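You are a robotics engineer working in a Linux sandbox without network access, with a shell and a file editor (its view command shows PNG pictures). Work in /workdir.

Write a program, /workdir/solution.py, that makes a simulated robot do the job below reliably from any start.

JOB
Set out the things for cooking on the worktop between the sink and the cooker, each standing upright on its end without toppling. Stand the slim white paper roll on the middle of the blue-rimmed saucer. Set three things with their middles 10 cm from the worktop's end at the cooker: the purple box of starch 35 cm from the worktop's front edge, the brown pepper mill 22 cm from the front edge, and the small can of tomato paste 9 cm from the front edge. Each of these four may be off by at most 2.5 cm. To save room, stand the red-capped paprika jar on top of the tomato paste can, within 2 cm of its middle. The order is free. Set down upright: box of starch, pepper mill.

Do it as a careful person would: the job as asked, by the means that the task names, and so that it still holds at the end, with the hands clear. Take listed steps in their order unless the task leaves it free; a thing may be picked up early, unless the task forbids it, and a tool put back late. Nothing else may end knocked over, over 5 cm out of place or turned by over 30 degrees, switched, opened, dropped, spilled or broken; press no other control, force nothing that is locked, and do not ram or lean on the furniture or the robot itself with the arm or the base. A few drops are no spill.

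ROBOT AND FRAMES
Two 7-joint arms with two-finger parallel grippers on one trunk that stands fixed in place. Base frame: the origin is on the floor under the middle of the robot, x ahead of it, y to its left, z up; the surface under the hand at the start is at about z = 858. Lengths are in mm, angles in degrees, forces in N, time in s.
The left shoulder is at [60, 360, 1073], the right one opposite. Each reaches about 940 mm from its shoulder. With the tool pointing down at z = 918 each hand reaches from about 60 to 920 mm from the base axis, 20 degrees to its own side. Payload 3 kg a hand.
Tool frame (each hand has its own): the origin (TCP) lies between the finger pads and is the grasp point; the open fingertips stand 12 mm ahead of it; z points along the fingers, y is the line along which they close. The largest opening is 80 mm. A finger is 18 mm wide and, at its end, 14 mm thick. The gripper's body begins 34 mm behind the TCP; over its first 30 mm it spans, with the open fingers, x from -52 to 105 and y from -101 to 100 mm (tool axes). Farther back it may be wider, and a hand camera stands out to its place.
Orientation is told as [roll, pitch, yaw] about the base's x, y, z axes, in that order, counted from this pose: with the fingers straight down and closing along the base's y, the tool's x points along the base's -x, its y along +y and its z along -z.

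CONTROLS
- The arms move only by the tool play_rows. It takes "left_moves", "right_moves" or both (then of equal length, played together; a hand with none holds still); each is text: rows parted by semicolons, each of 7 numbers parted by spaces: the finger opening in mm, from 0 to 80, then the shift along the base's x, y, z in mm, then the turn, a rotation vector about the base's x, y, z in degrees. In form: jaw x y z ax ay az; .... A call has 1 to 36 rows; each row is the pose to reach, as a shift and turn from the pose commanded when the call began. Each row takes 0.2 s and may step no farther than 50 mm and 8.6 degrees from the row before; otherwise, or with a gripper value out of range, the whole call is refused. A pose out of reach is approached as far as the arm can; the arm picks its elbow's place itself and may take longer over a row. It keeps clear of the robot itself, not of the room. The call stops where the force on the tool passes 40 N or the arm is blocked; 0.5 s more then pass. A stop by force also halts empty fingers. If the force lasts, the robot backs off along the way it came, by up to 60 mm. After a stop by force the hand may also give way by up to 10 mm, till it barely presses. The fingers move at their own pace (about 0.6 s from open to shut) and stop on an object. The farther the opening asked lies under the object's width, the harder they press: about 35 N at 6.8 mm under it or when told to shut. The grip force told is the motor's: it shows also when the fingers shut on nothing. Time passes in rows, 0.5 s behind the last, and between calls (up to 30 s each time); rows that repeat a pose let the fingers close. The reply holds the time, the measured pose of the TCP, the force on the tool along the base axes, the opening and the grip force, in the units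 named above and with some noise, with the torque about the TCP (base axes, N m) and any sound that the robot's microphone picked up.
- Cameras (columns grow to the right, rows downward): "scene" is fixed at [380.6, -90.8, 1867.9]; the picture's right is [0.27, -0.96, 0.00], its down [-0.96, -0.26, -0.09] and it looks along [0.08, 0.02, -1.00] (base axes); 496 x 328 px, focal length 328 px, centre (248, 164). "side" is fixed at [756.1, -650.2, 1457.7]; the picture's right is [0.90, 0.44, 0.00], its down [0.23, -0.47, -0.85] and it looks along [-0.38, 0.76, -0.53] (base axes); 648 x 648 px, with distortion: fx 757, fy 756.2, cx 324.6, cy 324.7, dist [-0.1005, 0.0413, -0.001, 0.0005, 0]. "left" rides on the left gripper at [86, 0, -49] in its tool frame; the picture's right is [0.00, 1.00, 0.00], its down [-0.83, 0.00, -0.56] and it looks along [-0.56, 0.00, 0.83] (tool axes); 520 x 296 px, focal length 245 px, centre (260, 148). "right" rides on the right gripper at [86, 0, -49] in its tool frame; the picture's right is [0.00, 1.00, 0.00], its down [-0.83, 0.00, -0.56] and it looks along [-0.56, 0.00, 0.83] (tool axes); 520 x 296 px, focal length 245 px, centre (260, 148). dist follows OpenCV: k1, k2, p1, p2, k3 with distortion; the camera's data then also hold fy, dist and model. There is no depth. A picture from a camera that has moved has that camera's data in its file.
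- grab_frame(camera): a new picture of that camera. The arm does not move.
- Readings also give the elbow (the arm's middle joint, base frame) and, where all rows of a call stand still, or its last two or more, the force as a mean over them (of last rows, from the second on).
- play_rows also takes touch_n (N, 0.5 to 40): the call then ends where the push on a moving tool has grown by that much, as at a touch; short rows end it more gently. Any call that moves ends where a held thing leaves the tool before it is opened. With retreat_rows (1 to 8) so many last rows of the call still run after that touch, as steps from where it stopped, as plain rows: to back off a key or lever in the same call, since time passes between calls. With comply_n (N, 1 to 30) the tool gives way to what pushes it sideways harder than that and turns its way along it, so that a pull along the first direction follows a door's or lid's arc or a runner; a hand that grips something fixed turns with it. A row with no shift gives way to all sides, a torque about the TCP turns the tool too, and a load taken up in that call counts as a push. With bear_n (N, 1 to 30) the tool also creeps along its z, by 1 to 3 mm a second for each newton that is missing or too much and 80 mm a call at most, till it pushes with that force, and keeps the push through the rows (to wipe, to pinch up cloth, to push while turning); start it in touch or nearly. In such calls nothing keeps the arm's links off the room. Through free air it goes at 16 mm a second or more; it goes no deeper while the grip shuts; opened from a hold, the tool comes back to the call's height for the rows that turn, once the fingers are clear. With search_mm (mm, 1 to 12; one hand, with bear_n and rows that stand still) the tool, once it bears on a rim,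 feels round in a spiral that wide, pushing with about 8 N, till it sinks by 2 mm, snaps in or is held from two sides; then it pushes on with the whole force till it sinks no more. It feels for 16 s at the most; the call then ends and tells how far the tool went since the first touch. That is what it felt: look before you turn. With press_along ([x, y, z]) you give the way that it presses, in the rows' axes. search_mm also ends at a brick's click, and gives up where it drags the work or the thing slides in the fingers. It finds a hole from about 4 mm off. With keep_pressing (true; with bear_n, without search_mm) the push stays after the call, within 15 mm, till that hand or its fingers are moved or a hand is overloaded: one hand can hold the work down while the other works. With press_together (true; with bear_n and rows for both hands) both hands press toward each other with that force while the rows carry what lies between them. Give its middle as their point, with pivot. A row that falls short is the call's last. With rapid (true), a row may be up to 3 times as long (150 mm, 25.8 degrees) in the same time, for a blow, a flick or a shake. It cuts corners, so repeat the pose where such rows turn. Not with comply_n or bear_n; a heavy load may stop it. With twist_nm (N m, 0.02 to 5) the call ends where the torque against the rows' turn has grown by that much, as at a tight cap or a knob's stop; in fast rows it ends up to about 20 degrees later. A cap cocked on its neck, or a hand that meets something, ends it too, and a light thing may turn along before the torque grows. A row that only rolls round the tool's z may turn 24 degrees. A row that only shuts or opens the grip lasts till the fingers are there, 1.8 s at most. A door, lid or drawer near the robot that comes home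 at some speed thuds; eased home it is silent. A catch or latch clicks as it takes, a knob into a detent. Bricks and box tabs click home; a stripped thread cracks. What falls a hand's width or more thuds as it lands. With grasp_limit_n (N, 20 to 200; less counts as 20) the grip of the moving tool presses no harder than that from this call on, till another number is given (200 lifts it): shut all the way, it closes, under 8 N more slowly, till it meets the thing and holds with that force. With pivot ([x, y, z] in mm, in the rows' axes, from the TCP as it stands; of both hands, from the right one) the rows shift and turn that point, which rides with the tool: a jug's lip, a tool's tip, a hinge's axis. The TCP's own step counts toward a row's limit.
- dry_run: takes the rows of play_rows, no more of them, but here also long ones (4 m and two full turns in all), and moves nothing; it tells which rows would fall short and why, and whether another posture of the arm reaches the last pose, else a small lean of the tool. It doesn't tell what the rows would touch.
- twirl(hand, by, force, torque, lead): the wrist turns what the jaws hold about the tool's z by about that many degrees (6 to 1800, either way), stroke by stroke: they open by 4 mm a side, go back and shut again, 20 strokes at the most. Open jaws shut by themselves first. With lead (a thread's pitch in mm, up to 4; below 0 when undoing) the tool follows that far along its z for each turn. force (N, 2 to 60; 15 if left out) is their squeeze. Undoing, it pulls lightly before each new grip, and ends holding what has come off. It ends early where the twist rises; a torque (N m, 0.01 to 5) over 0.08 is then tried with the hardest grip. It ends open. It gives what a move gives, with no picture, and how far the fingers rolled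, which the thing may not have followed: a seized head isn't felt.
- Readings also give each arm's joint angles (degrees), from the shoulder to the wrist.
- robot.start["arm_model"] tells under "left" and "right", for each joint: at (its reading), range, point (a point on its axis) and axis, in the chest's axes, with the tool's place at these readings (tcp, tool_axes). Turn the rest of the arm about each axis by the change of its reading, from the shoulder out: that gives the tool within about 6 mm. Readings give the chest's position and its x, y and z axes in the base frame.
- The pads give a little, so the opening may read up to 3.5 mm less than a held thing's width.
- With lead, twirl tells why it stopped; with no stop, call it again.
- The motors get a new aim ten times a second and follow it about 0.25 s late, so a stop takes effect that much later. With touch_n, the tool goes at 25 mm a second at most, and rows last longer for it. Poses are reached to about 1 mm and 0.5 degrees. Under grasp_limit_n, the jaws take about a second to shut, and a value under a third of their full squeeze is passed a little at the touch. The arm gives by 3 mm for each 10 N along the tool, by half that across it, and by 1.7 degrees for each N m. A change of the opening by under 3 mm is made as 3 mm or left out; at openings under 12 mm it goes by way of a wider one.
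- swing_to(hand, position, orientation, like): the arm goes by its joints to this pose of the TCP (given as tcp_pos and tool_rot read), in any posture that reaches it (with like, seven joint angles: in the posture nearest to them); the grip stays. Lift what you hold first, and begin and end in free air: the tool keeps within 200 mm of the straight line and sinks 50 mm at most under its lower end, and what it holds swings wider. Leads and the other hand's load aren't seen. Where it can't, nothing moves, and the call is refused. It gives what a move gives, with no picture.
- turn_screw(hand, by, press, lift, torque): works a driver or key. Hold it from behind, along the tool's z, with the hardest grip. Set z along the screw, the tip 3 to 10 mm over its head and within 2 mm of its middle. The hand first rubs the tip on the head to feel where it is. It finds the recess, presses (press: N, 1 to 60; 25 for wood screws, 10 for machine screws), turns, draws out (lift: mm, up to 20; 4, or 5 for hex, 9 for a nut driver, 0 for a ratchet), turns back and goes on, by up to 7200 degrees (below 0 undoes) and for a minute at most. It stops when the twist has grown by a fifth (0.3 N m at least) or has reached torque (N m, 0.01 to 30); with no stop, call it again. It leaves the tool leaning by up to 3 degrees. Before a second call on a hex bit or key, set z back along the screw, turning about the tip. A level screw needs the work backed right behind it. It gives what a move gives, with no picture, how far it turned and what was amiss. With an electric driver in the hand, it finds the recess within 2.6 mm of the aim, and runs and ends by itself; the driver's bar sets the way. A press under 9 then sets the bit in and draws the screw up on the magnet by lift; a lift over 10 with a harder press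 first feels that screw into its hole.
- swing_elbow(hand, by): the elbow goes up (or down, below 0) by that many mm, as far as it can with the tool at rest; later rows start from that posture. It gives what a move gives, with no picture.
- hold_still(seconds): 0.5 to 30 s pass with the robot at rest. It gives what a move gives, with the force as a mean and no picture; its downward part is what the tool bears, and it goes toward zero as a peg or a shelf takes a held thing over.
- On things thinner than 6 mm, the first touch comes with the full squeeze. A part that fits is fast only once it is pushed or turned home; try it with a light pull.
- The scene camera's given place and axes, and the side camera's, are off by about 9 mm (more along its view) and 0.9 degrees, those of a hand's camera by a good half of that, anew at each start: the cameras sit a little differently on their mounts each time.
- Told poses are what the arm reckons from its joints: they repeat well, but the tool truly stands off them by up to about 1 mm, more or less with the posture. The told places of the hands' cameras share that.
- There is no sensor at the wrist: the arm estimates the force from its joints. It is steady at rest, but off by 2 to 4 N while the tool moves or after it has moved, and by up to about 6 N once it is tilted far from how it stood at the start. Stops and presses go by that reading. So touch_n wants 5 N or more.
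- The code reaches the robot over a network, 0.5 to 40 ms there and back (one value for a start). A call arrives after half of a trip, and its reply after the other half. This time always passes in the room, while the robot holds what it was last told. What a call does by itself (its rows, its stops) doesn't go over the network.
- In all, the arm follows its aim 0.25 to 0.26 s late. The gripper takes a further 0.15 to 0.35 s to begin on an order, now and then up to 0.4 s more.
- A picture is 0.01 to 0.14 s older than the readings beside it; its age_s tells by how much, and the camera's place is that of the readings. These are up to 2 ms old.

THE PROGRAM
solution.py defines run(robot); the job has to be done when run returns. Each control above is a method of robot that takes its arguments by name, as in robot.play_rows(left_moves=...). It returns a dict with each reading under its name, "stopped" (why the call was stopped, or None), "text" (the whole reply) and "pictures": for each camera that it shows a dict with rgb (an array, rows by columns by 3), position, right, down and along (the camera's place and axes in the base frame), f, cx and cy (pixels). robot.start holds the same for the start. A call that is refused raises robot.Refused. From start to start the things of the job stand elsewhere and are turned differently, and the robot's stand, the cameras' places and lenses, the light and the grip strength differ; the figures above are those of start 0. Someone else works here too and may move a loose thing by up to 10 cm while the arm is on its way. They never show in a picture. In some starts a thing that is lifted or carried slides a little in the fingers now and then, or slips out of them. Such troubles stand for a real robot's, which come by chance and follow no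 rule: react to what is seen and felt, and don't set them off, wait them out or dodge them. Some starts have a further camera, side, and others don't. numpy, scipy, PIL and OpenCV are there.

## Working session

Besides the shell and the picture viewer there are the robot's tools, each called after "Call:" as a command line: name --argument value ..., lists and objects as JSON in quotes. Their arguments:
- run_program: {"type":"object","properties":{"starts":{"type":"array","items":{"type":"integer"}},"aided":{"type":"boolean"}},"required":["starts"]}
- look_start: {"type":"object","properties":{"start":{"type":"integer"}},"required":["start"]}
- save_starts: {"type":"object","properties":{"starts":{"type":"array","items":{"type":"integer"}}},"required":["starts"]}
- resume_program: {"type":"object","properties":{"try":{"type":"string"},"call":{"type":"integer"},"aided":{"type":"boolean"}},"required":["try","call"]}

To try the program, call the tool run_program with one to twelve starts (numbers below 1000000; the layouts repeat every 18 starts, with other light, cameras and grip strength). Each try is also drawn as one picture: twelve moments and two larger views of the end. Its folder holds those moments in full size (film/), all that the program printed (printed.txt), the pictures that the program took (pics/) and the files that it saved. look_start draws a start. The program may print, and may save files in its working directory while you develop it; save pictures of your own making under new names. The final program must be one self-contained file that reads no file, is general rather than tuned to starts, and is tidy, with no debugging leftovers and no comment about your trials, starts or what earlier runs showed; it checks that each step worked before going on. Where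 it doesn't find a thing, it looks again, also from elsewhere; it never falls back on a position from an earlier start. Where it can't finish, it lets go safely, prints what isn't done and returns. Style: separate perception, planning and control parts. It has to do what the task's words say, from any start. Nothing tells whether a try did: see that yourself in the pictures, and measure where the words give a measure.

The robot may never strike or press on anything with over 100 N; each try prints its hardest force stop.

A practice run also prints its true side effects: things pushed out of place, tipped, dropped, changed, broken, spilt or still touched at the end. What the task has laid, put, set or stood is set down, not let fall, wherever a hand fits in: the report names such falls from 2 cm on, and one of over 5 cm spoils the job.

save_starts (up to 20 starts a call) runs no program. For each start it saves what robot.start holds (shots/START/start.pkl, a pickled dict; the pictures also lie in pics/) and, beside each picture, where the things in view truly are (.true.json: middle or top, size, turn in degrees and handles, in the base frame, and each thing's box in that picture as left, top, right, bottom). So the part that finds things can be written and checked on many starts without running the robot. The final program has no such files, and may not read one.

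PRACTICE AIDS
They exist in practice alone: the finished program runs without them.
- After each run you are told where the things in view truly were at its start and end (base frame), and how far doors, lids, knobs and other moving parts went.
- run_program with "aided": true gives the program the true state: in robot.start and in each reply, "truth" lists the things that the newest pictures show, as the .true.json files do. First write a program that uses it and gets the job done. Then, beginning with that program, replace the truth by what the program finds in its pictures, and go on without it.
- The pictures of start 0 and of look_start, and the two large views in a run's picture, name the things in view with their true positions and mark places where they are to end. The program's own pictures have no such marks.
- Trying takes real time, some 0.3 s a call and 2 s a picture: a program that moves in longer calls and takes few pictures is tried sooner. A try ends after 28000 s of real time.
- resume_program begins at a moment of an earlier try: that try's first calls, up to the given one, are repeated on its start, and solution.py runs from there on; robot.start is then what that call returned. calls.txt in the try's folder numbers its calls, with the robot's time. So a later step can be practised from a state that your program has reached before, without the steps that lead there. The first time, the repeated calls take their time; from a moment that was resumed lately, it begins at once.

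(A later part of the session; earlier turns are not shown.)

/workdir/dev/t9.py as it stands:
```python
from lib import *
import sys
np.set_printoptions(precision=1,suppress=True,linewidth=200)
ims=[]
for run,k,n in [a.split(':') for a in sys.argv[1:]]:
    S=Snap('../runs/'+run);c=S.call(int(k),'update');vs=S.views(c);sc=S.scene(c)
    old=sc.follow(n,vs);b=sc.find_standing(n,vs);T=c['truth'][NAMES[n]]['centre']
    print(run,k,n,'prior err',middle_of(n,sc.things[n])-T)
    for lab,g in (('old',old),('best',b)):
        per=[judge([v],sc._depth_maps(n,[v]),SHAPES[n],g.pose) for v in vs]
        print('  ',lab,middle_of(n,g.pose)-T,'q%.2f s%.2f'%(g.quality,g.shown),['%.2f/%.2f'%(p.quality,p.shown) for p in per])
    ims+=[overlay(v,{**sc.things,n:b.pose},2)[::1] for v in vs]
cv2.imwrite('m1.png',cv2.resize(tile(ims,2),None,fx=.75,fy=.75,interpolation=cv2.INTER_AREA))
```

Call:
run_program --starts '[2,4,8,9,10,11,12,13,14,15,16,17]' --aided true

```text
start 2: the program ran to its end; ended at 561 s after 458 calls; force stops 0; side effects: none; picture: runs/006_start2/film.png
truly, at the start (base frame, mm): paper towel roll middle [777.0, -33.0, 975.0], turned -113.0 degrees; saucer middle [527.0, 130.0, 879.0], turned 173.0 degrees; box of starch middle [680.0, 90.0, 933.0], turned 180.0 degrees; sink worktop top [600.0, -20.0, 868.0], turned -180.0 degrees; pepper mill middle [638.0, 303.0, 958.0], turned 49.0 degrees; tin middle [557.0, -74.0, 903.0], turned 40.0 degrees; spice jar middle [682.0, -26.0, 915.0], turned 34.0 degrees; burner cap middle [513.0, -413.0, 876.0], turned -90.0 degrees; pan grate middle [633.0, -413.0, 874.0], turned -90.0 degrees; burner cap middle [753.0, -413.0, 876.0], turned -90.0 degrees; dish rag middle [821.0, 196.0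, 880.0], its own corners [[839.0, 199.0, 870.0], [913.0, 102.0, 869.0], [717.0, 111.0, 901.0], [753.0, 288.0, 870.0]], 51% lying open
truly, at the end (base frame, mm): paper towel roll middle [528.0, 131.0, 983.0], turned -113.0 degrees; saucer middle [527.0, 130.0, 879.0], turned 173.0 degrees; box of starch middle [740.0, -167.0, 933.0], turned -150.0 degrees; sink worktop top [600.0, -20.0, 868.0], turned -180.0 degrees; pepper mill middle [613.0, -169.0, 958.0], turned 49.0 degrees; tin middle [481.0, -171.0, 903.0], turned 40.0 degrees; spice jar middle [481.0, -171.0, 985.0], turned 31.0 degrees; burner cap middle [513.0, -413.0, 876.0], turned -90.0 degrees; cooker hood fan slider middle [498.0, -373.0, 1705.0], slid to 0.0 (shut 0.0, open 69.0); pan grate middle [633.0, -413.0, 874.0], turned -90.0 degrees
truly, parts that move: cooker hood fan slider slides from 0 (shut) to 69 (open) mm: 0 at the start, 0 to 0 on the way, 0 at the end; gas cooker timer turns from 0 (shut) to 240 (open) degrees: 0 at the start, 0 to 0 on the way, 0 at the end; cutlery chest top drawer slides from 0 (shut) to 366 (open) mm: 0 at the start, 0 to 0 on the way, 0 at the end; gas cooker oven knob turns from 0 (shut) to 270 (open) degrees: 0 at the start, 0 to 0 on the way, 0 at the end; gas cooker front left knob turns from 0 (shut) to 160 (open) degrees: 0 at the start, 0 to 0 on the way, 0 at the end; gas cooker back left knob turns from 0 (shut) to 160 (open) degrees: 0 at the start, 0 to 0 on the way, 0 at the end; cold tap turns from 0 (shut) to 120 (open) degrees: 0 at the start, 0 to 0 on the way, 0 at the end; gas cooker hob cover turns from 0 (shut) to 92 (open) degrees: 91 at the start, 91 to 91 on the way, 91 at the end
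Setback with the pepper mill: the left hand was stopped: stopped in row 5 (left hand): the held thing left the tool; the commanded pose is now the measured one.
All five things stand at their places.
calls 459 cpu 160

start 4: the program ran to its end; ended at 325 s after 256 calls; force stops 0; side effects: none; picture: runs/006_start4/film.png
truly, at the start (base frame, mm): paper towel roll middle [756.0, 65.0, 975.0], turned 134.0 degrees; saucer middle [498.0, 240.0, 879.0], turned -137.0 degrees; box of starch middle [680.0, 140.0, 933.0], turned 180.0 degrees; sink worktop top [600.0, 30.0, 868.0], turned 180.0 degrees; pepper mill middle [665.0, 349.0, 958.0], turned 117.0 degrees; tin middle [436.0, 32.0, 903.0], turned -59.0 degrees; spice jar middle [642.0, 20.0, 915.0], turned -34.0 degrees; masher middle [949.0, -145.0, 1216.0], turned 0.0 degrees; skimmer middle [949.0, -50.0, 1206.0], turned 180.0 degrees; pan grate middle [633.0, -363.0, 874.0], turned -90.0 degrees; burner cap middle [513.0, -363.0, 876.0], turned -90.0 degrees; dish rag middle [822.0, 246.0, 880.0], its own corners [[839.0, 248.0, 870.0], [913.0, 151.0, 869.0], [717.0, 160.0, 901.0], [753.0, 338.0, 870.0]], 51% lying open; ladle middle [954.0, 45.0, 1210.0], turned 180.0 degrees; oven mitt middle [947.0, 234.0, 1237.0], turned 34.0 degrees; burner cap middle [753.0, -363.0, 876.0], turned -90.0 degrees
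truly, at the end (base frame, mm): paper towel roll middle [499.0, 239.0, 983.0], turned 134.0 degrees; saucer middle [498.0, 240.0, 879.0], turned -137.0 degrees; box of starch middle [739.0, -120.0, 933.0], turned 180.0 degrees; sink worktop top [600.0, 30.0, 868.0], turned 180.0 degrees; pepper mill middle [612.0, -121.0, 958.0], turned 102.0 degrees; tin middle [480.0, -121.0, 903.0], turned -59.0 degrees; spice jar middle [481.0, -122.0, 985.0], turned -20.0 degrees; burner cap middle [513.0, -363.0, 876.0], turned -90.0 degrees
truly, parts that move: gas cooker ignition button slides from 0 (shut) to 3 (open) mm: -0 at the start, -0 to -0 on the way, -0 at the end; gas cooker timer turns from 0 (shut) to 240 (open) degrees: 0 at the start, 0 to 0 on the way, 0 at the end; cutlery chest top drawer slides from 0 (shut) to 366 (open) mm: 0 at the start, 0 to 0 on the way, 0 at the end; gas cooker oven knob turns from 0 (shut) to 270 (open) degrees: 0 at the start, 0 to 0 on the way, 0 at the end; gas cooker front left knob turns from 0 (shut) to 160 (open) degrees: 0 at the start, 0 to 0 on the way, 0 at the end; gas cooker back left knob turns from 0 (shut) to 160 (open) degrees: 0 at the start, 0 to 0 on the way, 0 at the end; cold tap turns from 0 (shut) to 120 (open) degrees: 0 at the start, 0 to 0 on the way, 0 at the end; gas cooker hob cover turns from 0 (shut) to 92 (open) degrees: 91 at the start, 91 to 91 on the way, 91 at the end
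All five things stand at their places.
calls 257 cpu 81

start 8: the program ran to its end; ended at 307 s after 256 calls; force stops 0; side effects: none; picture: runs/006_start8/film.png
truly, at the start (base frame, mm): paper towel roll middle [680.0, -41.0, 975.0], turned 147.0 degrees; saucer middle [440.0, 136.0, 879.0], turned -22.0 degrees; box of starch middle [630.0, 90.0, 933.0], turned 180.0 degrees; sink worktop top [550.0, -20.0, 868.0], turned 180.0 degrees; pepper mill middle [607.0, 265.0, 958.0], turned -2.0 degrees; tin middle [432.0, -43.0, 903.0], turned -2.0 degrees; spice jar middle [601.0, -90.0, 915.0], turned -99.0 degrees; pan grate middle [583.0, -413.0, 874.0], turned -90.0 degrees; burner cap middle [463.0, -413.0, 876.0], turned -90.0 degrees; burner cap middle [703.0, -413.0, 876.0], turned -90.0 degrees; masher middle [899.0, -195.0, 1216.0], turned 0.0 degrees; gas cooker hob cover middle [873.0, -533.0, 1168.0], turned to 91.0 degrees (shut 0.0, open 92.0); oven mitt middle [897.0, 184.0, 1237.0], turned 34.0 degrees; turner middle [899.0, 100.0, 1204.0], turned 0.0 degrees; kettle lid middle [703.0, -653.0, 1037.0], turned 80.0 degrees; skimmer middle [899.0, -100.0, 1206.0], turned 180.0 degrees
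truly, at the end (base frame, mm): paper towel roll middle [440.0, 132.0, 983.0], turned 147.0 degrees; saucer middle [440.0, 136.0, 879.0], turned -22.0 degrees; box of starch middle [693.0, -169.0, 933.0], turned 180.0 degrees; sink worktop top [550.0, -20.0, 868.0], turned 180.0 degrees; pepper mill middle [563.0, -170.0, 958.0], turned -17.0 degrees; tin middle [434.0, -172.0, 903.0], turned -2.0 degrees; spice jar middle [433.0, -171.0, 985.0], turned -85.0 degrees; burner cap middle [463.0, -413.0, 876.0], turned -90.0 degrees; pan grate middle [583.0, -413.0, 874.0], turned -90.0 degrees
truly, parts that move: gas cooker hob cover turns from 0 (shut) to 92 (open) degrees: 91 at the start, 91 to 91 on the way, 91 at the end; gas cooker ignition button slides from 0 (shut) to 3 (open) mm: -0 at the start, -0 to -0 on the way, -0 at the end; gas cooker oven light button slides from 0 (shut) to 3 (open) mm: -0 at the start, -0 to -0 on the way, -0 at the end; gas cooker timer turns from 0 (shut) to 240 (open) degrees: 0 at the start, 0 to 0 on the way, 0 at the end; gas cooker oven knob turns from 0 (shut) to 270 (open) degrees: 0 at the start, 0 to 0 on the way, 0 at the end; gas cooker front left knob turns from 0 (shut) to 160 (open) degrees: 0 at the start, 0 to 0 on the way, 0 at the end; mixer tap spout turns from -60 (shut) to 60 (open) degrees: 0 at the start, 0 to 0 on the way, 0 at the end; cutlery chest top drawer slides from 0 (shut) to 366 (open) mm: 0 at the start, 0 to 0 on the way, 0 at the end
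All five things stand at their places.
calls 257 cpu 69

start 9: the program ran to its end; ended at 385 s after 300 calls; force stops 0; side effects: none; picture: runs/006_start9/film.png
truly, at the start (base frame, mm): paper towel roll middle [652.0, -39.0, 975.0], turned 126.0 degrees; saucer middle [495.0, 237.0, 879.0], turned 14.0 degrees; box of starch middle [680.0, 140.0, 933.0], turned 180.0 degrees; sink worktop top [600.0, 30.0, 868.0], turned 180.0 degrees; pepper mill middle [645.0, 267.0, 958.0], turned 1.0 degrees; tin middle [444.0, -45.0, 903.0], turned -177.0 degrees; spice jar middle [602.0, 40.0, 915.0], turned -95.0 degrees; dish rag middle [822.0, 246.0, 880.0], its own corners [[839.0, 248.0, 870.0], [913.0, 151.0, 869.0], [717.0, 160.0, 901.0], [753.0, 338.0, 870.0]], 51% lying open; burner cap middle [513.0, -363.0, 876.0], turned -90.0 degrees; pan grate middle [633.0, -363.0, 874.0], turned -90.0 degrees; skimmer middle [949.0, -50.0, 1206.0], turned 180.0 degrees; ladle middle [954.0, 45.0, 1210.0], turned 180.0 degrees; burner cap middle [753.0, -363.0, 876.0], turned -90.0 degrees
truly, at the end (base frame, mm): paper towel roll middle [494.0, 233.0, 983.0], turned 125.0 degrees; saucer middle [495.0, 237.0, 879.0], turned 14.0 degrees; box of starch middle [740.0, -124.0, 933.0], turned -60.0 degrees; sink worktop top [600.0, 30.0, 868.0], turned 180.0 degrees; pepper mill middle [610.0, -121.0, 958.0], turned 1.0 degrees; tin middle [479.0, -121.0, 903.0], turned -177.0 degrees; spice jar middle [481.0, -121.0, 985.0], turned -98.0 degrees; burner cap middle [513.0, -363.0, 876.0], turned -90.0 degrees
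truly, parts that move: gas cooker ignition button slides from 0 (shut) to 3 (open) mm: -0 at the start, -0 to -0 on the way, -0 at the end; gas cooker timer turns from 0 (shut) to 240 (open) degrees: 0 at the start, 0 to 0 on the way, 0 at the end; gas cooker oven knob turns from 0 (shut) to 270 (open) degrees: 0 at the start, 0 to 0 on the way, 0 at the end; cutlery chest top drawer slides from 0 (shut) to 366 (open) mm: 0 at the start, 0 to 0 on the way, 0 at the end; gas cooker front left knob turns from 0 (shut) to 160 (open) degrees: 0 at the start, 0 to 0 on the way, 0 at the end; gas cooker back left knob turns from 0 (shut) to 160 (open) degrees: 0 at the start, 0 to 0 on the way, 0 at the end; mixer tap spout turns from -60 (shut) to 60 (open) degrees: 0 at the start, 0 to 0 on the way, 0 at the end; cold tap turns from 0 (shut) to 120 (open) degrees: 0 at the start, 0 to 0 on the way, 0 at the end
Setback with the tomato paste can: it is not between the fingers.
Setback with the paprika jar: it is not between the fingers.
All five things stand at their places.
calls 301 cpu 115

start 10: the program ran to its end; ended at 347 s after 279 calls; force stops 0; side effects: none; picture: runs/006_start10/film.png
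truly, at the start (base frame, mm): paper towel roll middle [641.0, -100.0, 975.0], turned 71.0 degrees; saucer middle [403.0, 171.0, 879.0], turned 96.0 degrees; box of starch middle [580.0, 90.0, 933.0], turned 180.0 degrees; sink worktop top [500.0, -20.0, 868.0], turned 180.0 degrees; pepper mill middle [553.0, 273.0, 958.0], turned 116.0 degrees; tin middle [324.0, -95.0, 903.0], turned -166.0 degrees; spice jar middle [426.0, 46.0, 915.0], turned -177.0 degrees; masher middle [849.0, -195.0, 1216.0], turned 0.0 degrees; skimmer middle [849.0, -100.0, 1206.0], turned 180.0 degrees; ladle middle [854.0, -5.0, 1210.0], turned 180.0 degrees; burner cap middle [653.0, -413.0, 876.0], turned -90.0 degrees; pan grate middle [533.0, -413.0, 874.0], turned -90.0 degrees; gas cooker hob cover middle [823.0, -533.0, 1168.0], turned to 91.0 degrees (shut 0.0, open 92.0); burner cap middle [413.0, -413.0, 876.0], turned -90.0 degrees; turner middle [849.0, 100.0, 1204.0], turned 0.0 degrees; colander middle [824.0, 361.0, 1177.0], turned 176.0 degrees
truly, at the end (base frame, mm): paper towel roll middle [401.0, 171.0, 983.0], turned 87.0 degrees; saucer middle [403.0, 171.0, 879.0], turned 96.0 degrees; box of starch middle [632.0, -173.0, 933.0], turned 180.0 degrees; sink worktop top [500.0, -20.0, 868.0], turned 180.0 degrees; pepper mill middle [504.0, -172.0, 958.0], turned 116.0 degrees; tin middle [374.0, -170.0, 903.0], turned -165.0 degrees; spice jar middle [375.0, -170.0, 985.0], turned 153.0 degrees; burner cap middle [413.0, -413.0, 876.0], turned -90.0 degrees
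truly, parts that move: gas cooker hob cover turns from 0 (shut) to 92 (open) degrees: 91 at the start, 91 to 91 on the way, 91 at the end; gas cooker ignition button slides from 0 (shut) to 3 (open) mm: -0 at the start, -0 to -0 on the way, -0 at the end; gas cooker timer turns from 0 (shut) to 240 (open) degrees: 0 at the start, 0 to 0 on the way, 0 at the end; cutlery chest top drawer slides from 0 (shut) to 366 (open) mm: 0 at the start, 0 to 0 on the way, 0 at the end; gas cooker oven light button slides from 0 (shut) to 3 (open) mm: -0 at the start, -0 to -0 on the way, -0 at the end; gas cooker oven knob turns from 0 (shut) to 270 (open) degrees: 0 at the start, 0 to 0 on the way, 0 at the end; gas cooker front left knob turns from 0 (shut) to 160 (open) degrees: 0 at the start, 0 to 0 on the way, 0 at the end; cold tap turns from 0 (shut) to 120 (open) degrees: 0 at the start, 0 to 0 on the way, 0 at the end
Setback with the paper roll: it has slipped out of the fingers.
All five things stand at their places.
calls 280 cpu 85

start 11: the program ran to its end; ended at 319 s after 262 calls; force stops 0; side effects: none; picture: runs/006_start11/film.png
truly, at the start (base frame, mm): paper towel roll middle [710.0, -168.0, 975.0], turned 72.0 degrees; saucer middle [501.0, 111.0, 879.0], turned 87.0 degrees; box of starch middle [630.0, 90.0, 933.0], turned 180.0 degrees; sink worktop top [550.0, -20.0, 868.0], turned 180.0 degrees; pepper mill middle [623.0, 264.0, 958.0], turned -173.0 degrees; tin middle [374.0, -60.0, 903.0], turned -107.0 degrees; spice jar middle [703.0, 4.0, 915.0], turned -117.0 degrees; pan grate middle [583.0, -413.0, 874.0], turned -90.0 degrees; burner cap middle [463.0, -413.0, 876.0], turned -90.0 degrees; masher middle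 [899.0, -195.0, 1216.0], turned 0.0 degrees; burner cap middle [703.0, -413.0, 876.0], turned -90.0 degrees; skimmer middle [899.0, -100.0, 1206.0], turned 180.0 degrees; gas cooker hob cover middle [873.0, -533.0, 1168.0], turned to 91.0 degrees (shut 0.0, open 92.0)
truly, at the end (base frame, mm): paper towel roll middle [501.0, 112.0, 983.0], turned 73.0 degrees; saucer middle [501.0, 111.0, 879.0], turned 87.0 degrees; box of starch middle [691.0, -170.0, 933.0], turned 75.0 degrees; sink worktop top [550.0, -20.0, 868.0], turned 180.0 degrees; pepper mill middle [561.0, -169.0, 958.0], turned 171.0 degrees; tin middle [431.0, -170.0, 903.0], turned -107.0 degrees; spice jar middle [431.0, -170.0, 985.0], turned -117.0 degrees; burner cap middle [463.0, -413.0, 876.0], turned -90.0 degrees; pan grate middle [583.0, -413.0, 874.0], turned -90.0 degrees
truly, parts that move: gas cooker hob cover turns from 0 (shut) to 92 (open) degrees: 91 at the start, 91 to 91 on the way, 91 at the end; gas cooker timer turns from 0 (shut) to 240 (open) degrees: 0 at the start, 0 to 0 on the way, 0 at the end; gas cooker ignition button slides from 0 (shut) to 3 (open) mm: -0 at the start, -0 to -0 on the way, -0 at the end; cutlery chest top drawer slides from 0 (shut) to 366 (open) mm: 0 at the start, 0 to 0 on the way, 0 at the end; cold tap turns from 0 (shut) to 120 (open) degrees: 0 at the start, 0 to 0 on the way, 0 at the end; gas cooker oven light button slides from 0 (shut) to 3 (open) mm: -0 at the start, -0 to -0 on the way, -0 at the end; gas cooker oven knob turns from 0 (shut) to 270 (open) degrees: 0 at the start, 0 to 0 on the way, 0 at the end; gas cooker front left knob turns from 0 (shut) to 160 (open) degrees: 0 at the start, 0 to 0 on the way, 0 at the end
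All five things stand at their places.
calls 263 cpu 73

start 12: the program ran to its end; ended at 284 s after 233 calls; force stops 0; side effects: none; picture: runs/006_start12/film.png
truly, at the start (base frame, mm): paper towel roll middle [675.0, -95.0, 975.0], turned -70.0 degrees; saucer middle [485.0, 173.0, 879.0], turned 128.0 degrees; box of starch middle [680.0, 90.0, 933.0], turned 180.0 degrees; sink worktop top [600.0, -20.0, 868.0], turned 180.0 degrees; pepper mill middle [661.0, 245.0, 958.0], turned 113.0 degrees; tin middle [454.0, -3.0, 903.0], turned -15.0 degrees; spice jar middle [582.0, -93.0, 915.0], turned 171.0 degrees; burner cap middle [513.0, -413.0, 876.0], turned -90.0 degrees; pan grate middle [633.0, -413.0, 874.0], turned -90.0 degrees; dish rag middle [822.0, 196.0, 880.0], its own corners [[839.0, 198.0, 870.0], [913.0, 101.0, 869.0], [717.0, 110.0, 901.0], [753.0, 288.0, 870.0]], 51% lying open
truly, at the end (base frame, mm): paper towel roll middle [486.0, 171.0, 983.0], turned -69.0 degrees; saucer middle [485.0, 173.0, 879.0], turned 128.0 degrees; box of starch middle [740.0, -167.0, 933.0], turned 180.0 degrees; sink worktop top [600.0, -20.0, 868.0], turned 180.0 degrees; pepper mill middle [611.0, -169.0, 958.0], turned 97.0 degrees; tin middle [481.0, -171.0, 903.0], turned -14.0 degrees; spice jar middle [480.0, -170.0, 985.0], turned 170.0 degrees; burner cap middle [513.0, -413.0, 876.0], turned -90.0 degrees; cooker hood fan slider middle [498.0, -373.0, 1705.0], slid to 0.0 (shut 0.0, open 69.0); cooker hood lamp key middle [500.0, -508.0, 1705.0], slid to -0.0 (shut 0.0, open 3.0); pan grate middle [633.0, -413.0, 874.0], turned -90.0 degrees
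truly, parts that move: gas cooker ignition button slides from 0 (shut) to 3 (open) mm: -0 at the start, -0 to -0 on the way, -0 at the end; cooker hood fan slider slides from 0 (shut) to 69 (open) mm: 0 at the start, 0 to 0 on the way, 0 at the end; cooker hood lamp key slides from 0 (shut) to 3 (open) mm: -0 at the start, -0 to -0 on the way, -0 at the end; cutlery chest top drawer slides from 0 (shut) to 366 (open) mm: 0 at the start, 0 to 0 on the way, 0 at the end; cold tap turns from 0 (shut) to 120 (open) degrees: 0 at the start, 0 to 0 on the way, 0 at the end; gas cooker hob cover turns from 0 (shut) to 92 (open) degrees: 91 at the start, 91 to 91 on the way, 91 at the end; gas cooker oven light button slides from 0 (shut) to 3 (open) mm: -0 at the start, -0 to -0 on the way, -0 at the end; gas cooker timer turns from 0 (shut) to 240 (open) degrees: 0 at the start, 0 to 0 on the way, 0 at the end
All five things stand at their places.
calls 234 cpu 55

start 13: the program ran to its end; ended at 304 s after 259 calls; force stops 0; side effects: none; picture: runs/006_start13/film.png
truly, at the start (base frame, mm): paper towel roll middle [569.0, -164.0, 975.0], turned 98.0 degrees; saucer middle [375.0, 70.0, 879.0], turned 98.0 degrees; box of starch middle [580.0, 40.0, 933.0], turned 180.0 degrees; sink worktop top [500.0, -70.0, 868.0], turned -180.0 degrees; pepper mill middle [569.0, 113.0, 958.0], turned 156.0 degrees; tin middle [337.0, -99.0, 903.0], turned 155.0 degrees; spice jar middle [466.0, -73.0, 915.0], turned 159.0 degrees; dish rag middle [721.0, 146.0, 880.0], its own corners [[739.0, 149.0, 870.0], [813.0, 52.0, 869.0], [617.0, 61.0, 900.0], [653.0, 238.0, 870.0]], 51% lying open; pan grate middle [533.0, -463.0, 874.0], turned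 -90.0 degrees; masher middle [849.0, -245.0, 1216.0], turned 0.0 degrees; burner cap middle [413.0, -463.0, 876.0], turned -90.0 degrees; burner cap middle [653.0, -463.0, 876.0], turned -90.0 degrees; skimmer middle [849.0, -150.0, 1206.0], turned -180.0 degrees; ladle middle [854.0, -55.0, 1210.0], turned 180.0 degrees; mixer tap spout middle [757.0, 460.0, 1052.0], turned to 0.0 degrees (shut -60.0, open 60.0); gas cooker hob cover middle [823.0, -583.0, 1168.0], turned to 91.0 degrees (shut 0.0, open 92.0)
truly, at the end (base frame, mm): paper towel roll middle [375.0, 71.0, 983.0], turned 99.0 degrees; saucer middle [375.0, 70.0, 879.0], turned 98.0 degrees; box of starch middle [639.0, -220.0, 933.0], turned -135.0 degrees; sink worktop top [500.0, -70.0, 868.0], turned -180.0 degrees; pepper mill middle [511.0, -219.0, 958.0], turned -177.0 degrees; tin middle [380.0, -221.0, 903.0], turned 144.0 degrees; spice jar middle [378.0, -221.0, 985.0], turned 159.0 degrees; burner cap middle [413.0, -463.0, 876.0], turned -90.0 degrees; pan grate middle [533.0, -463.0, 874.0], turned -90.0 degrees
truly, parts that move: mixer tap spout turns from -60 (shut) to 60 (open) degrees: 0 at the start, 0 to 0 on the way, 0 at the end; gas cooker hob cover turns from 0 (shut) to 92 (open) degrees: 91 at the start, 91 to 91 on the way, 91 at the end; gas cooker timer turns from 0 (shut) to 240 (open) degrees: 0 at the start, 0 to 0 on the way, 0 at the end; gas cooker ignition button slides from 0 (shut) to 3 (open) mm: -0 at the start, -0 to -0 on the way, -0 at the end; cutlery chest top drawer slides from 0 (shut) to 366 (open) mm: 0 at the start, 0 to 0 on the way, 0 at the end; gas cooker oven light button slides from 0 (shut) to 3 (open) mm: -0 at the start, -0 to -0 on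 the way, -0 at the end; gas cooker oven knob turns from 0 (shut) to 270 (open) degrees: 0 at the start, 0 to 0 on the way, 0 at the end; gas cooker front left knob turns from 0 (shut) to 160 (open) degrees: 0 at the start, 0 to 0 on the way, 0 at the end
All five things stand at their places.
calls 260 cpu 62

start 14: the program ran to its end; ended at 324 s after 259 calls; force stops 0; side effects: none; picture: runs/006_start14/film.png
truly, at the start (base frame, mm): paper towel roll middle [720.0, -67.0, 975.0], turned 53.0 degrees; saucer middle [477.0, 241.0, 879.0], turned 59.0 degrees; box of starch middle [630.0, 140.0, 933.0], turned 180.0 degrees; sink worktop top [550.0, 30.0, 868.0], turned 180.0 degrees; pepper mill middle [621.0, 225.0, 958.0], turned -96.0 degrees; tin middle [378.0, -182.0, 903.0], turned 150.0 degrees; spice jar middle [536.0, -23.0, 915.0], turned -60.0 degrees; masher middle [899.0, -145.0, 1216.0], turned 0.0 degrees; pan grate middle [583.0, -363.0, 874.0], turned -90.0 degrees; burner cap middle [703.0, -363.0, 876.0], turned -90.0 degrees; skimmer middle [899.0, -50.0, 1206.0], turned 180.0 degrees; gas cooker hob cover middle [873.0, -483.0, 1168.0], turned to 91.0 degrees (shut 0.0, open 92.0); burner cap middle [463.0, -363.0, 876.0], turned -90.0 degrees; ladle middle [904.0, 45.0, 1210.0], turned 180.0 degrees; kettle lid middle [703.0, -603.0, 1037.0], turned 80.0 degrees; kettle middle [706.0, -585.0, 1009.0], turned 80.0 degrees
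truly, at the end (base frame, mm): paper towel roll middle [477.0, 239.0, 983.0], turned 53.0 degrees; saucer middle [477.0, 241.0, 879.0], turned 59.0 degrees; box of starch middle [692.0, -115.0, 933.0], turned -135.0 degrees; sink worktop top [550.0, 30.0, 868.0], turned 180.0 degrees; pepper mill middle [565.0, -119.0, 958.0], turned -66.0 degrees; tin middle [434.0, -122.0, 903.0], turned -165.0 degrees; spice jar middle [433.0, -122.0, 985.0], turned -45.0 degrees; burner cap middle [463.0, -363.0, 876.0], turned -90.0 degrees; pan grate middle [583.0, -363.0, 874.0], turned -90.0 degrees
truly, parts that move: gas cooker hob cover turns from 0 (shut) to 92 (open) degrees: 91 at the start, 91 to 91 on the way, 91 at the end; gas cooker ignition button slides from 0 (shut) to 3 (open) mm: -0 at the start, -0 to -0 on the way, -0 at the end; gas cooker oven light button slides from 0 (shut) to 3 (open) mm: -0 at the start, -0 to -0 on the way, -0 at the end; gas cooker timer turns from 0 (shut) to 240 (open) degrees: 0 at the start, 0 to 0 on the way, 0 at the end; gas cooker oven knob turns from 0 (shut) to 270 (open) degrees: 0 at the start, 0 to 0 on the way, 0 at the end; gas cooker front left knob turns from 0 (shut) to 160 (open) degrees: 0 at the start, 0 to 0 on the way, 0 at the end; mixer tap spout turns from -60 (shut) to 60 (open) degrees: 0 at the start, 0 to 0 on the way, 0 at the end; cold tap turns from 0 (shut) to 120 (open) degrees: 0 at the start, 0 to 0 on the way, 0 at the end
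All five things stand at their places.
calls 260 cpu 75

start 15: the program ran to its end; ended at 347 s after 290 calls; force stops 0; side effects: none; picture: runs/006_start15/film.png
truly, at the start (base frame, mm): paper towel roll middle [778.0, -100.0, 975.0], turned 152.0 degrees; saucer middle [490.0, 197.0, 879.0], turned -28.0 degrees; box of starch middle [680.0, 90.0, 933.0], turned 180.0 degrees; sink worktop top [600.0, -20.0, 868.0], turned 180.0 degrees; pepper mill middle [661.0, 242.0, 958.0], turned -43.0 degrees; tin middle [422.0, -125.0, 903.0], turned -139.0 degrees; spice jar middle [648.0, -74.0, 915.0], turned 25.0 degrees; burner cap middle [513.0, -413.0, 876.0], turned -90.0 degrees; pan grate middle [633.0, -413.0, 874.0], turned -90.0 degrees; dish rag middle [822.0, 196.0, 880.0], its own corners [[839.0, 198.0, 870.0], [913.0, 101.0, 869.0], [717.0, 110.0, 901.0], [753.0, 288.0, 870.0]], 51% lying open; oven mitt middle [947.0, 184.0, 1237.0], turned 34.0 degrees; turner middle [949.0, 100.0, 1204.0], turned 0.0 degrees; colander middle [924.0, 361.0, 1177.0], turned 176.0 degrees; ladle middle [954.0, -5.0, 1210.0], turned 180.0 degrees; burner cap middle [753.0, -413.0, 876.0], turned -90.0 degrees
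truly, at the end (base frame, mm): paper towel roll middle [490.0, 196.0, 983.0], turned 151.0 degrees; saucer middle [490.0, 197.0, 879.0], turned -28.0 degrees; box of starch middle [733.0, -172.0, 933.0], turned -135.0 degrees; sink worktop top [600.0, -20.0, 868.0], turned 180.0 degrees; pepper mill middle [606.0, -170.0, 958.0], turned -43.0 degrees; tin middle [476.0, -168.0, 903.0], turned -139.0 degrees; spice jar middle [476.0, -167.0, 985.0], turned 54.0 degrees; burner cap middle [513.0, -413.0, 876.0], turned -90.0 degrees
truly, parts that move: gas cooker ignition button slides from 0 (shut) to 3 (open) mm: -0 at the start, -0 to -0 on the way, -0 at the end; gas cooker timer turns from 0 (shut) to 240 (open) degrees: 0 at the start, 0 to 0 on the way, 0 at the end; gas cooker oven knob turns from 0 (shut) to 270 (open) degrees: 0 at the start, 0 to 0 on the way, 0 at the end; cutlery chest top drawer slides from 0 (shut) to 366 (open) mm: 0 at the start, 0 to 0 on the way, 0 at the end; gas cooker front left knob turns from 0 (shut) to 160 (open) degrees: 0 at the start, 0 to 0 on the way, 0 at the end; mixer tap spout turns from -60 (shut) to 60 (open) degrees: 0 at the start, 0 to 0 on the way, 0 at the end; cold tap turns from 0 (shut) to 120 (open) degrees: 0 at the start, 0 to 0 on the way, 0 at the end; hot tap turns from 0 (shut) to 120 (open) degrees: -0 at the start, -0 to -0 on the way, -0 at the end
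Setback with the paprika jar: the left hand was stopped: stopped in row 5 (left hand): the held thing left the tool; the commanded pose is now the measured one.
All five things stand at their places.
calls 291 cpu 76

start 16: the program ran to its end; ended at 300 s after 257 calls; force stops 0; side effects: none; picture: runs/006_start16/film.png
truly, at the start (base frame, mm): paper towel roll middle [654.0, -271.0, 975.0], turned 63.0 degrees; saucer middle [455.0, 132.0, 879.0], turned -46.0 degrees; box of starch middle [630.0, 40.0, 933.0], turned 180.0 degrees; sink worktop top [550.0, -70.0, 868.0], turned -180.0 degrees; pepper mill middle [619.0, 219.0, 958.0], turned -19.0 degrees; tin middle [593.0, -105.0, 903.0], turned -101.0 degrees; spice jar middle [480.0, -19.0, 915.0], turned -42.0 degrees; masher middle [899.0, -245.0, 1216.0], turned 0.0 degrees; pan grate middle [583.0, -463.0, 874.0], turned -90.0 degrees; burner cap middle [463.0, -463.0, 876.0], turned -90.0 degrees; skimmer middle [899.0, -150.0, 1206.0], turned -180.0 degrees; burner cap middle [703.0, -463.0, 876.0], turned -90.0 degrees; oven mitt middle [897.0, 134.0, 1237.0], turned 34.0 degrees; turner middle [899.0, 50.0, 1204.0], turned 0.0 degrees; gas cooker hob cover middle [873.0, -583.0, 1168.0], turned to 91.0 degrees (shut 0.0, open 92.0); ladle middle [904.0, -55.0, 1210.0], turned 180.0 degrees
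truly, at the end (base frame, mm): paper towel roll middle [455.0, 133.0, 983.0], turned 63.0 degrees; saucer middle [455.0, 132.0, 879.0], turned -46.0 degrees; box of starch middle [689.0, -215.0, 933.0], turned -180.0 degrees; sink worktop top [550.0, -70.0, 868.0], turned -180.0 degrees; pepper mill middle [560.0, -219.0, 958.0], turned -19.0 degrees; tin middle [430.0, -219.0, 903.0], turned -103.0 degrees; spice jar middle [431.0, -219.0, 985.0], turned -57.0 degrees; burner cap middle [463.0, -463.0, 876.0], turned -90.0 degrees; pan grate middle [583.0, -463.0, 874.0], turned -90.0 degrees
truly, parts that move: gas cooker hob cover turns from 0 (shut) to 92 (open) degrees: 91 at the start, 91 to 91 on the way, 91 at the end; gas cooker ignition button slides from 0 (shut) to 3 (open) mm: -0 at the start, -0 to -0 on the way, -0 at the end; cutlery chest top drawer slides from 0 (shut) to 366 (open) mm: 0 at the start, 0 to 0 on the way, 0 at the end; cold tap turns from 0 (shut) to 120 (open) degrees: 0 at the start, 0 to 0 on the way, 0 at the end; gas cooker timer turns from 0 (shut) to 240 (open) degrees: 0 at the start, 0 to 0 on the way, 0 at the end; gas cooker oven knob turns from 0 (shut) to 270 (open) degrees: 0 at the start, 0 to 0 on the way, 0 at the end; gas cooker front left knob turns from 0 (shut) to 160 (open) degrees: 0 at the start, 0 to 0 on the way, 0 at the end; mixer tap spout turns from -60 (shut) to 60 (open) degrees: 0 at the start, 0 to 0 on the way, 0 at the end
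All five things stand at their places.
calls 258 cpu 66

start 17: the program ran to its end; ended at 301 s after 256 calls; force stops 0; side effects: none; picture: runs/006_start17/film.png
truly, at the start (base frame, mm): paper towel roll middle [752.0, 16.0, 975.0], turned -57.0 degrees; saucer middle [489.0, 147.0, 879.0], turned 78.0 degrees; box of starch middle [680.0, 90.0, 933.0], turned 180.0 degrees; sink worktop top [600.0, -20.0, 868.0], turned 180.0 degrees; pepper mill middle [651.0, 171.0, 958.0], turned 88.0 degrees; tin middle [459.0, 13.0, 903.0], turned -104.0 degrees; spice jar middle [647.0, -35.0, 915.0], turned 88.0 degrees; oven mitt middle [947.0, 184.0, 1237.0], turned 34.0 degrees; colander middle [924.0, 361.0, 1177.0], turned 176.0 degrees; dish rag middle [822.0, 196.0, 880.0], its own corners [[839.0, 198.0, 870.0], [913.0, 101.0, 869.0], [717.0, 110.0, 901.0], [753.0, 288.0, 870.0]], 51% lying open; turner middle [949.0, 100.0, 1204.0], turned 0.0 degrees; burner cap middle [513.0, -413.0, 876.0], turned -90.0 degrees; pan grate middle [633.0, -413.0, 874.0], turned -90.0 degrees; mixer tap spout middle [857.0, 510.0, 1052.0], turned to 0.0 degrees (shut -60.0, open 60.0); ladle middle [954.0, -5.0, 1210.0], turned 180.0 degrees; cold tap middle [899.0, 445.0, 936.0], turned to 0.0 degrees (shut 0.0, open 120.0)
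truly, at the end (base frame, mm): paper towel roll middle [488.0, 147.0, 983.0], turned -58.0 degrees; saucer middle [489.0, 147.0, 879.0], turned 78.0 degrees; box of starch middle [733.0, -174.0, 933.0], turned -135.0 degrees; sink worktop top [600.0, -20.0, 868.0], turned 180.0 degrees; pepper mill middle [607.0, -173.0, 958.0], turned 107.0 degrees; tin middle [475.0, -169.0, 903.0], turned -119.0 degrees; spice jar middle [477.0, -169.0, 985.0], turned 75.0 degrees; burner cap middle [513.0, -413.0, 876.0], turned -90.0 degrees
truly, parts that move: mixer tap spout turns from -60 (shut) to 60 (open) degrees: 0 at the start, 0 to 0 on the way, 0 at the end; cold tap turns from 0 (shut) to 120 (open) degrees: 0 at the start, 0 to 0 on the way, 0 at the end; gas cooker ignition button slides from 0 (shut) to 3 (open) mm: -0 at the start, -0 to -0 on the way, -0 at the end; gas cooker oven light button slides from 0 (shut) to 3 (open) mm: -0 at the start, -0 to -0 on the way, -0 at the end; gas cooker timer turns from 0 (shut) to 240 (open) degrees: 0 at the start, 0 to 0 on the way, 0 at the end; gas cooker oven knob turns from 0 (shut) to 270 (open) degrees: 0 at the start, 0 to 0 on the way, 0 at the end; cutlery chest top drawer slides from 0 (shut) to 366 (open) mm: 0 at the start, 0 to 0 on the way, 0 at the end; gas cooker front left knob turns from 0 (shut) to 160 (open) degrees: 0 at the start, 0 to 0 on the way, 0 at the end
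All five things stand at their places.
calls 257 cpu 72
```

```bash
cd /workdir/dev; export OMP_NUM_THREADS=1; (python replay.py ../runs/006_start2 > r2.txt 2>&1; python replay.py ../runs/006_start15 > r15.txt 2>&1) & (python replay.py ../runs/006_start9 > r9.txt 2>&1; python replay.py ../runs/006_start10 > r10.txt 2>&1); wait; for s in 2 9 10 15; do echo "#### $s"; grep -v -e "held .* true tilt [0-2] " -e "stopped: None" -e "force on the tool changed" r$s.txt | cut -c1-170; done; grep -B6 Setback r10.txt | cut -c1-150
```

```text
#### 2
== [30] can right pick [556.1 -73.9 912.7  15.    0. ] place [ 480.4 -170.8  912.7   15.    -0. ] final True
== [66] box right pick [678.9  89.3 973.7   0.4   0. ] place [ 740.4 -166.7  973.7   30.    -0. ] final True
[104] 2 jar:e149 mv194 tilt90; roll:e38 mv39 tilt0
[107] 2 jar:e149 mv0 tilt90; roll:e38 mv0 tilt0
[110] 2 jar:e2 mv193 tilt0; roll:e38 mv0 tilt0
[113] 2 roll:e3 mv40 tilt0
== [128] box right pick [537.2 -41.4 973.7  29.1   0. ] place [ 740.4 -166.7  973.7   30.    -0. ] final True
[160] 2 jar:e149 mv194 tilt90; roll:e38 mv39 tilt0
[163] 2 jar:e149 mv0 tilt90; roll:e37 mv0 tilt0
[166] 2 jar:e1 mv193 tilt0; roll:e37 mv0 tilt0
[169] 2 roll:e2 mv39 tilt0
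== [184] box right pick [537.9 -40.6 973.7  30.    0. ] place [ 740.4 -166.7  973.7   30.    -0. ] final True
[216] 2 jar:e150 mv194 tilt90; roll:e38 mv40 tilt0
[219] 2 jar:e150 mv0 tilt90; roll:e38 mv0 tilt0
[222] 2 jar:e2 mv194 tilt0; roll:e38 mv0 tilt0
[225] 2 roll:e3 mv40 tilt0
== [240] box right pick [537.6 -41.  973.7  29.5   0. ] place [ 740.4 -166.7  973.7   30.    -0. ] final True
[266] held box q0.63 s1.7 err [ 3.4 -1.9 -2.6] tilt 2.1; kept err [10.7 -0.3 24.2] true tilt 5 foot z 867
[269] held box q0.70 s1.8 err [ 1.3  0.6 -2.1] tilt 4.2; kept err [ 2.4 -1.7 -2. ] true tilt 5 foot z 893
[272] held box q0.73 s1.6 err [ 1.3  1.6 -2.4] tilt 5.0; kept err [ 1.1  1.2 -2.6] true tilt 5 foot z 894
[276] held box q0.75 s1.7 err [ 1.5  1.4 -2. ] tilt 4.7; kept err [ 1.5  1.3 -2.6] true tilt 5 foot z 868
== [283] mill left pick [ 637.1  303.  1022.7  -15.     8. ] place [ 610.4 -168.8 1022.7  -15.     8. ] final True
  [301] left [] pos [ 635.9  303.6 1047.6] F [ 0.3 -1.4 -1.1] open 41.0 grip 0.1 stopped: stopped in row 5 (left hand): the held thing left the tool; the commanded pose i
Setback with the pepper mill: the left hand was stopped: stopped in row 5 (left hand): the held thing left the tool; the commanded pose is now the measured one.
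== [309] mill left pick [ 635.8  303.4 1022.7  -15.     8. ] place [ 610.4 -168.8 1022.7  -15.     8. ] final True
[348] held mill q0.77 s1.7 err [-3.7  0.8  0.9] tilt 2.0; kept err [-5.6  1.1 -0.2] true tilt 3 foot z 870
== [357] roll right pick [ 774.7  -32.7 1061.7   15.    16. ] place [ 525.8  129.2 1069.7   15.    16. ] final True
== [406] jar right pick [681.2 -25.6 937.7   0.    0. ] place [ 480.  -172.  1007.7    0.    -0. ] final True
All five things stand at their places.
#### 9
== [30] can right pick [443.6 -44.8 912.3  15.    0. ] place [ 478.5 -120.6  912.3   15.    -0. ] final True
[47] 2 can:e219 mv255 tilt90
Setback with the tomato paste can: it is not between the fingers.
[50] 2 can:e219 mv0 tilt90
[53] 2 can:e0 mv255 tilt0
== [53] can right pick [443.9 -45.  912.3  15.    0. ] place [ 478.5 -120.6  912.3   15.    -0. ] final True
[86] 2 roll:e327 mv367 tilt91
[89] 2 roll:e1 mv366 tilt0
== [89] roll left pick [ 651.5  -39.8 1057.3  -15.     0. ] place [ 494.3  236.2 1065.3  -15.    -0. ] final True
== [134] mill left pick [ 645.6  267.5 1020.3  -15.     0. ] place [ 608.5 -120.4 1020.3  -15.    -0. ] final True
[168] held mill q0.81 s1.7 err [-1.1  0.6  0.5] tilt 3.0; kept err [-2.3  0.7  1.7] true tilt 3 foot z 895
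== [179] box right pick [680.  140.2 979.3  -0.2  16. ] place [ 738.5 -120.1  979.3  120.    16. ] final True
== [230] jar left pick [602.5  39.8 937.3 -15.    0. ] place [ 478.4 -120.1 1007.3  -15.    -0. ] final True
[250] 2 jar:e1 mv63 tilt0
Setback with the paprika jar: it is not between the fingers.
== [257] jar left pick [540.6  20.4 937.3 -15.    0. ] place [ 478.2 -121.2 1007.3  -15.    -0. ] final True
[282] 2 roll:LOST
All five things stand at their places.
#### 10
== [30] can left pick [323.7 -96.4 912.3 -30.    0. ] place [ 373.6 -170.4  912.3  -30.    -0. ] final True
== [70] roll right pick [ 640.8 -100.  1057.3   15.     0. ] place [ 402.8  170.1 1065.3   30.    -0. ] final True
Setback with the paper roll: it has slipped out of the fingers.
== [98] roll right pick [ 640.5 -100.9 1057.3   15.     0. ] place [ 403.1  168.9 1065.3   30.    -0. ] final True
== [146] box right pick [580.1  89.  973.3  -0.3   0. ] place [ 633.6 -174.1  973.3    0.    -0. ] final True
== [189] mill left pick [ 553.   272.6 1020.3  -15.     0. ] place [ 503.6 -172.2 1020.3  -15.    -0. ] final True
[227] held mill q0.71 s1.6 err [-3.1  0.1 -2.2] tilt 0.5; kept err [-4.1  0.4 -1.3] true tilt 3 foot z 867
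== [234] jar right pick [425.4  43.4 937.3  60.    0. ] place [ 374.  -171.6 1007.3   30.    -0. ] final True
All five things stand at their places.
#### 15
== [30] can right pick [ 421.9 -124.9  912.3   15.     0. ] place [ 474.5 -167.6  912.3   15.    -0. ] final True
== [69] mill left pick [ 660.9  242.8 1022.3  -15.     8. ] place [ 604.5 -169.4 1022.3  -15.     8. ] final True
[97] held mill q0.72 s1.7 err [-6.3  2.9 -0.2] tilt 0.7; kept err [-7.1  3.3  3.6] true tilt 3 foot z 886
[100] held mill q0.78 s1.7 err [-3.4  2.1  1.3] tilt 2.4; kept err [-7.1  3.   3.7] true tilt 4 foot z 888
[103] held mill q0.79 s1.7 err [-3.3  2.3  3. ] tilt 3.6; kept err [-3.1  2.1  2.3] true tilt 5 foot z 889
== [114] roll right pick [ 777.   -99.3 1057.3   15.     8. ] place [ 489.6  197.6 1065.3   15.     8. ] final True
== [162] box right pick [679.6  90.4 973.3  -0.    0. ] place [ 734.4 -171.2  973.3   45.    -0. ] final True
== [212] jar left pick [647.5 -73.1 939.3 -75.   16. ] place [ 475.1 -168.  1009.3  -45.    16. ] final True
  [235] left [] pos [646.8 -72.2 965.6] F [1.3 1.1 0.3] open 40.3 grip 0.7 stopped: stopped in row 5 (left hand): the held thing left the tool; the commanded pose is now 
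Setback with the paprika jar: the left hand was stopped: stopped in row 5 (left hand): the held thing left the tool; the commanded pose is now the measured one.
== [244] jar left pick [647.5 -73.5 939.3 -75.   16. ] place [ 475.2 -167.7 1009.3  -45.    16. ] final True
All five things stand at their places.
  [60] left ['touch_n'] pos [ 373.7 -169.8  912.3] F [-0.2  0.7 -1.5] open 53.7 grip 26.2 stopped: stopped in row 17 (left hand): the force on the too
[62] held can q0.80 s1.0 err [-0.8  0.4  1.4] tilt 1.5; kept err [ 0.3 -0.1  0.5] true tilt 0 foot z 869
== [70] roll right pick [ 640.8 -100.  1057.3   15.     0. ] place [ 402.8  170.1 1065.3   30.    -0. ] final True
  [85] right ['touch_n'] pos [ 641.1 -100.5 1057. ] F [-1.4  0.3 -0.1] open 80.0 grip 0.1 stopped: None
  [88] right ['grasp_limit_n'] pos [ 641.2 -100.5 1057.4] F [-1.   0.   2.2] open 47.1 grip 26.1 stopped: None
  [89] right ['grasp_limit_n'] pos [ 641.2 -100.5 1057.4] F [-1.1  0.   2.3] open 47.1 grip 26.5 stopped: None
Setback with the paper roll: it has slipped out of the fingers.
```

```bash
cd /workdir/dev; export OMP_NUM_THREADS=1; (python snap.py ../runs/006_start2 & python snap.py ../runs/006_start9; wait); sed -i 's/ims+=\[overlay(v,{\*\*sc.things,n:b.pose},2)\[::1\] for v in vs\]/ims+=[x for v in vs for x in (overlay(v,sc.things,1),np.where(np.isfinite(sc._depth_maps(n,[v])[0])[...,None],classimg(v)\/\/2,classimg(v)))]/; s/cv2.resize(tile(ims,2),None,fx=.75,fy=.75,interpolation=cv2.INTER_AREA)/tile(ims,4)/' t9.py; python t9.py 006_start2:104:jar 006_start9:47:can 006_start9:86:roll 006_start9:282:roll
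```

```text
006_start2 104 jar prior err [0.2 1.4 1.2]
   old [-0.1  1.7  1.2] q0.72 s1.83 ['0.75/1.00', '0.69/0.83']
   best [-0.2  1.7  1.2] q0.73 s1.83 ['0.76/1.00', '0.69/0.83']
006_start9 47 can prior err [-0.1 -0.1  0.3]
   old [-0.1  0.   0.3] q0.45 s1.52 ['0.55/0.52', '0.40/1.00']
   best [ -4.9 514.4   0.3] q0.00 s0.00 ['0.00/0.00', '0.00/0.00']
006_start9 86 roll prior err [-1.1  0.4  0.8]
   old [-1.   0.3  0.8] q0.42 s1.23 ['0.49/1.00', '0.11/0.23']
   best [  68.3 -178.4    0.8] q0.41 s1.01 ['0.41/1.00', '0.00/0.01']
006_start9 282 roll prior err [-0.5  0.4  0.8]
   old [-0.5  0.4  0.8] q0.40 s0.51 ['0.00/0.00', '0.40/0.51']
   best [-32.3  -3.4   0.8] q0.44 s0.58 ['0.00/0.00', '0.44/0.58']
```

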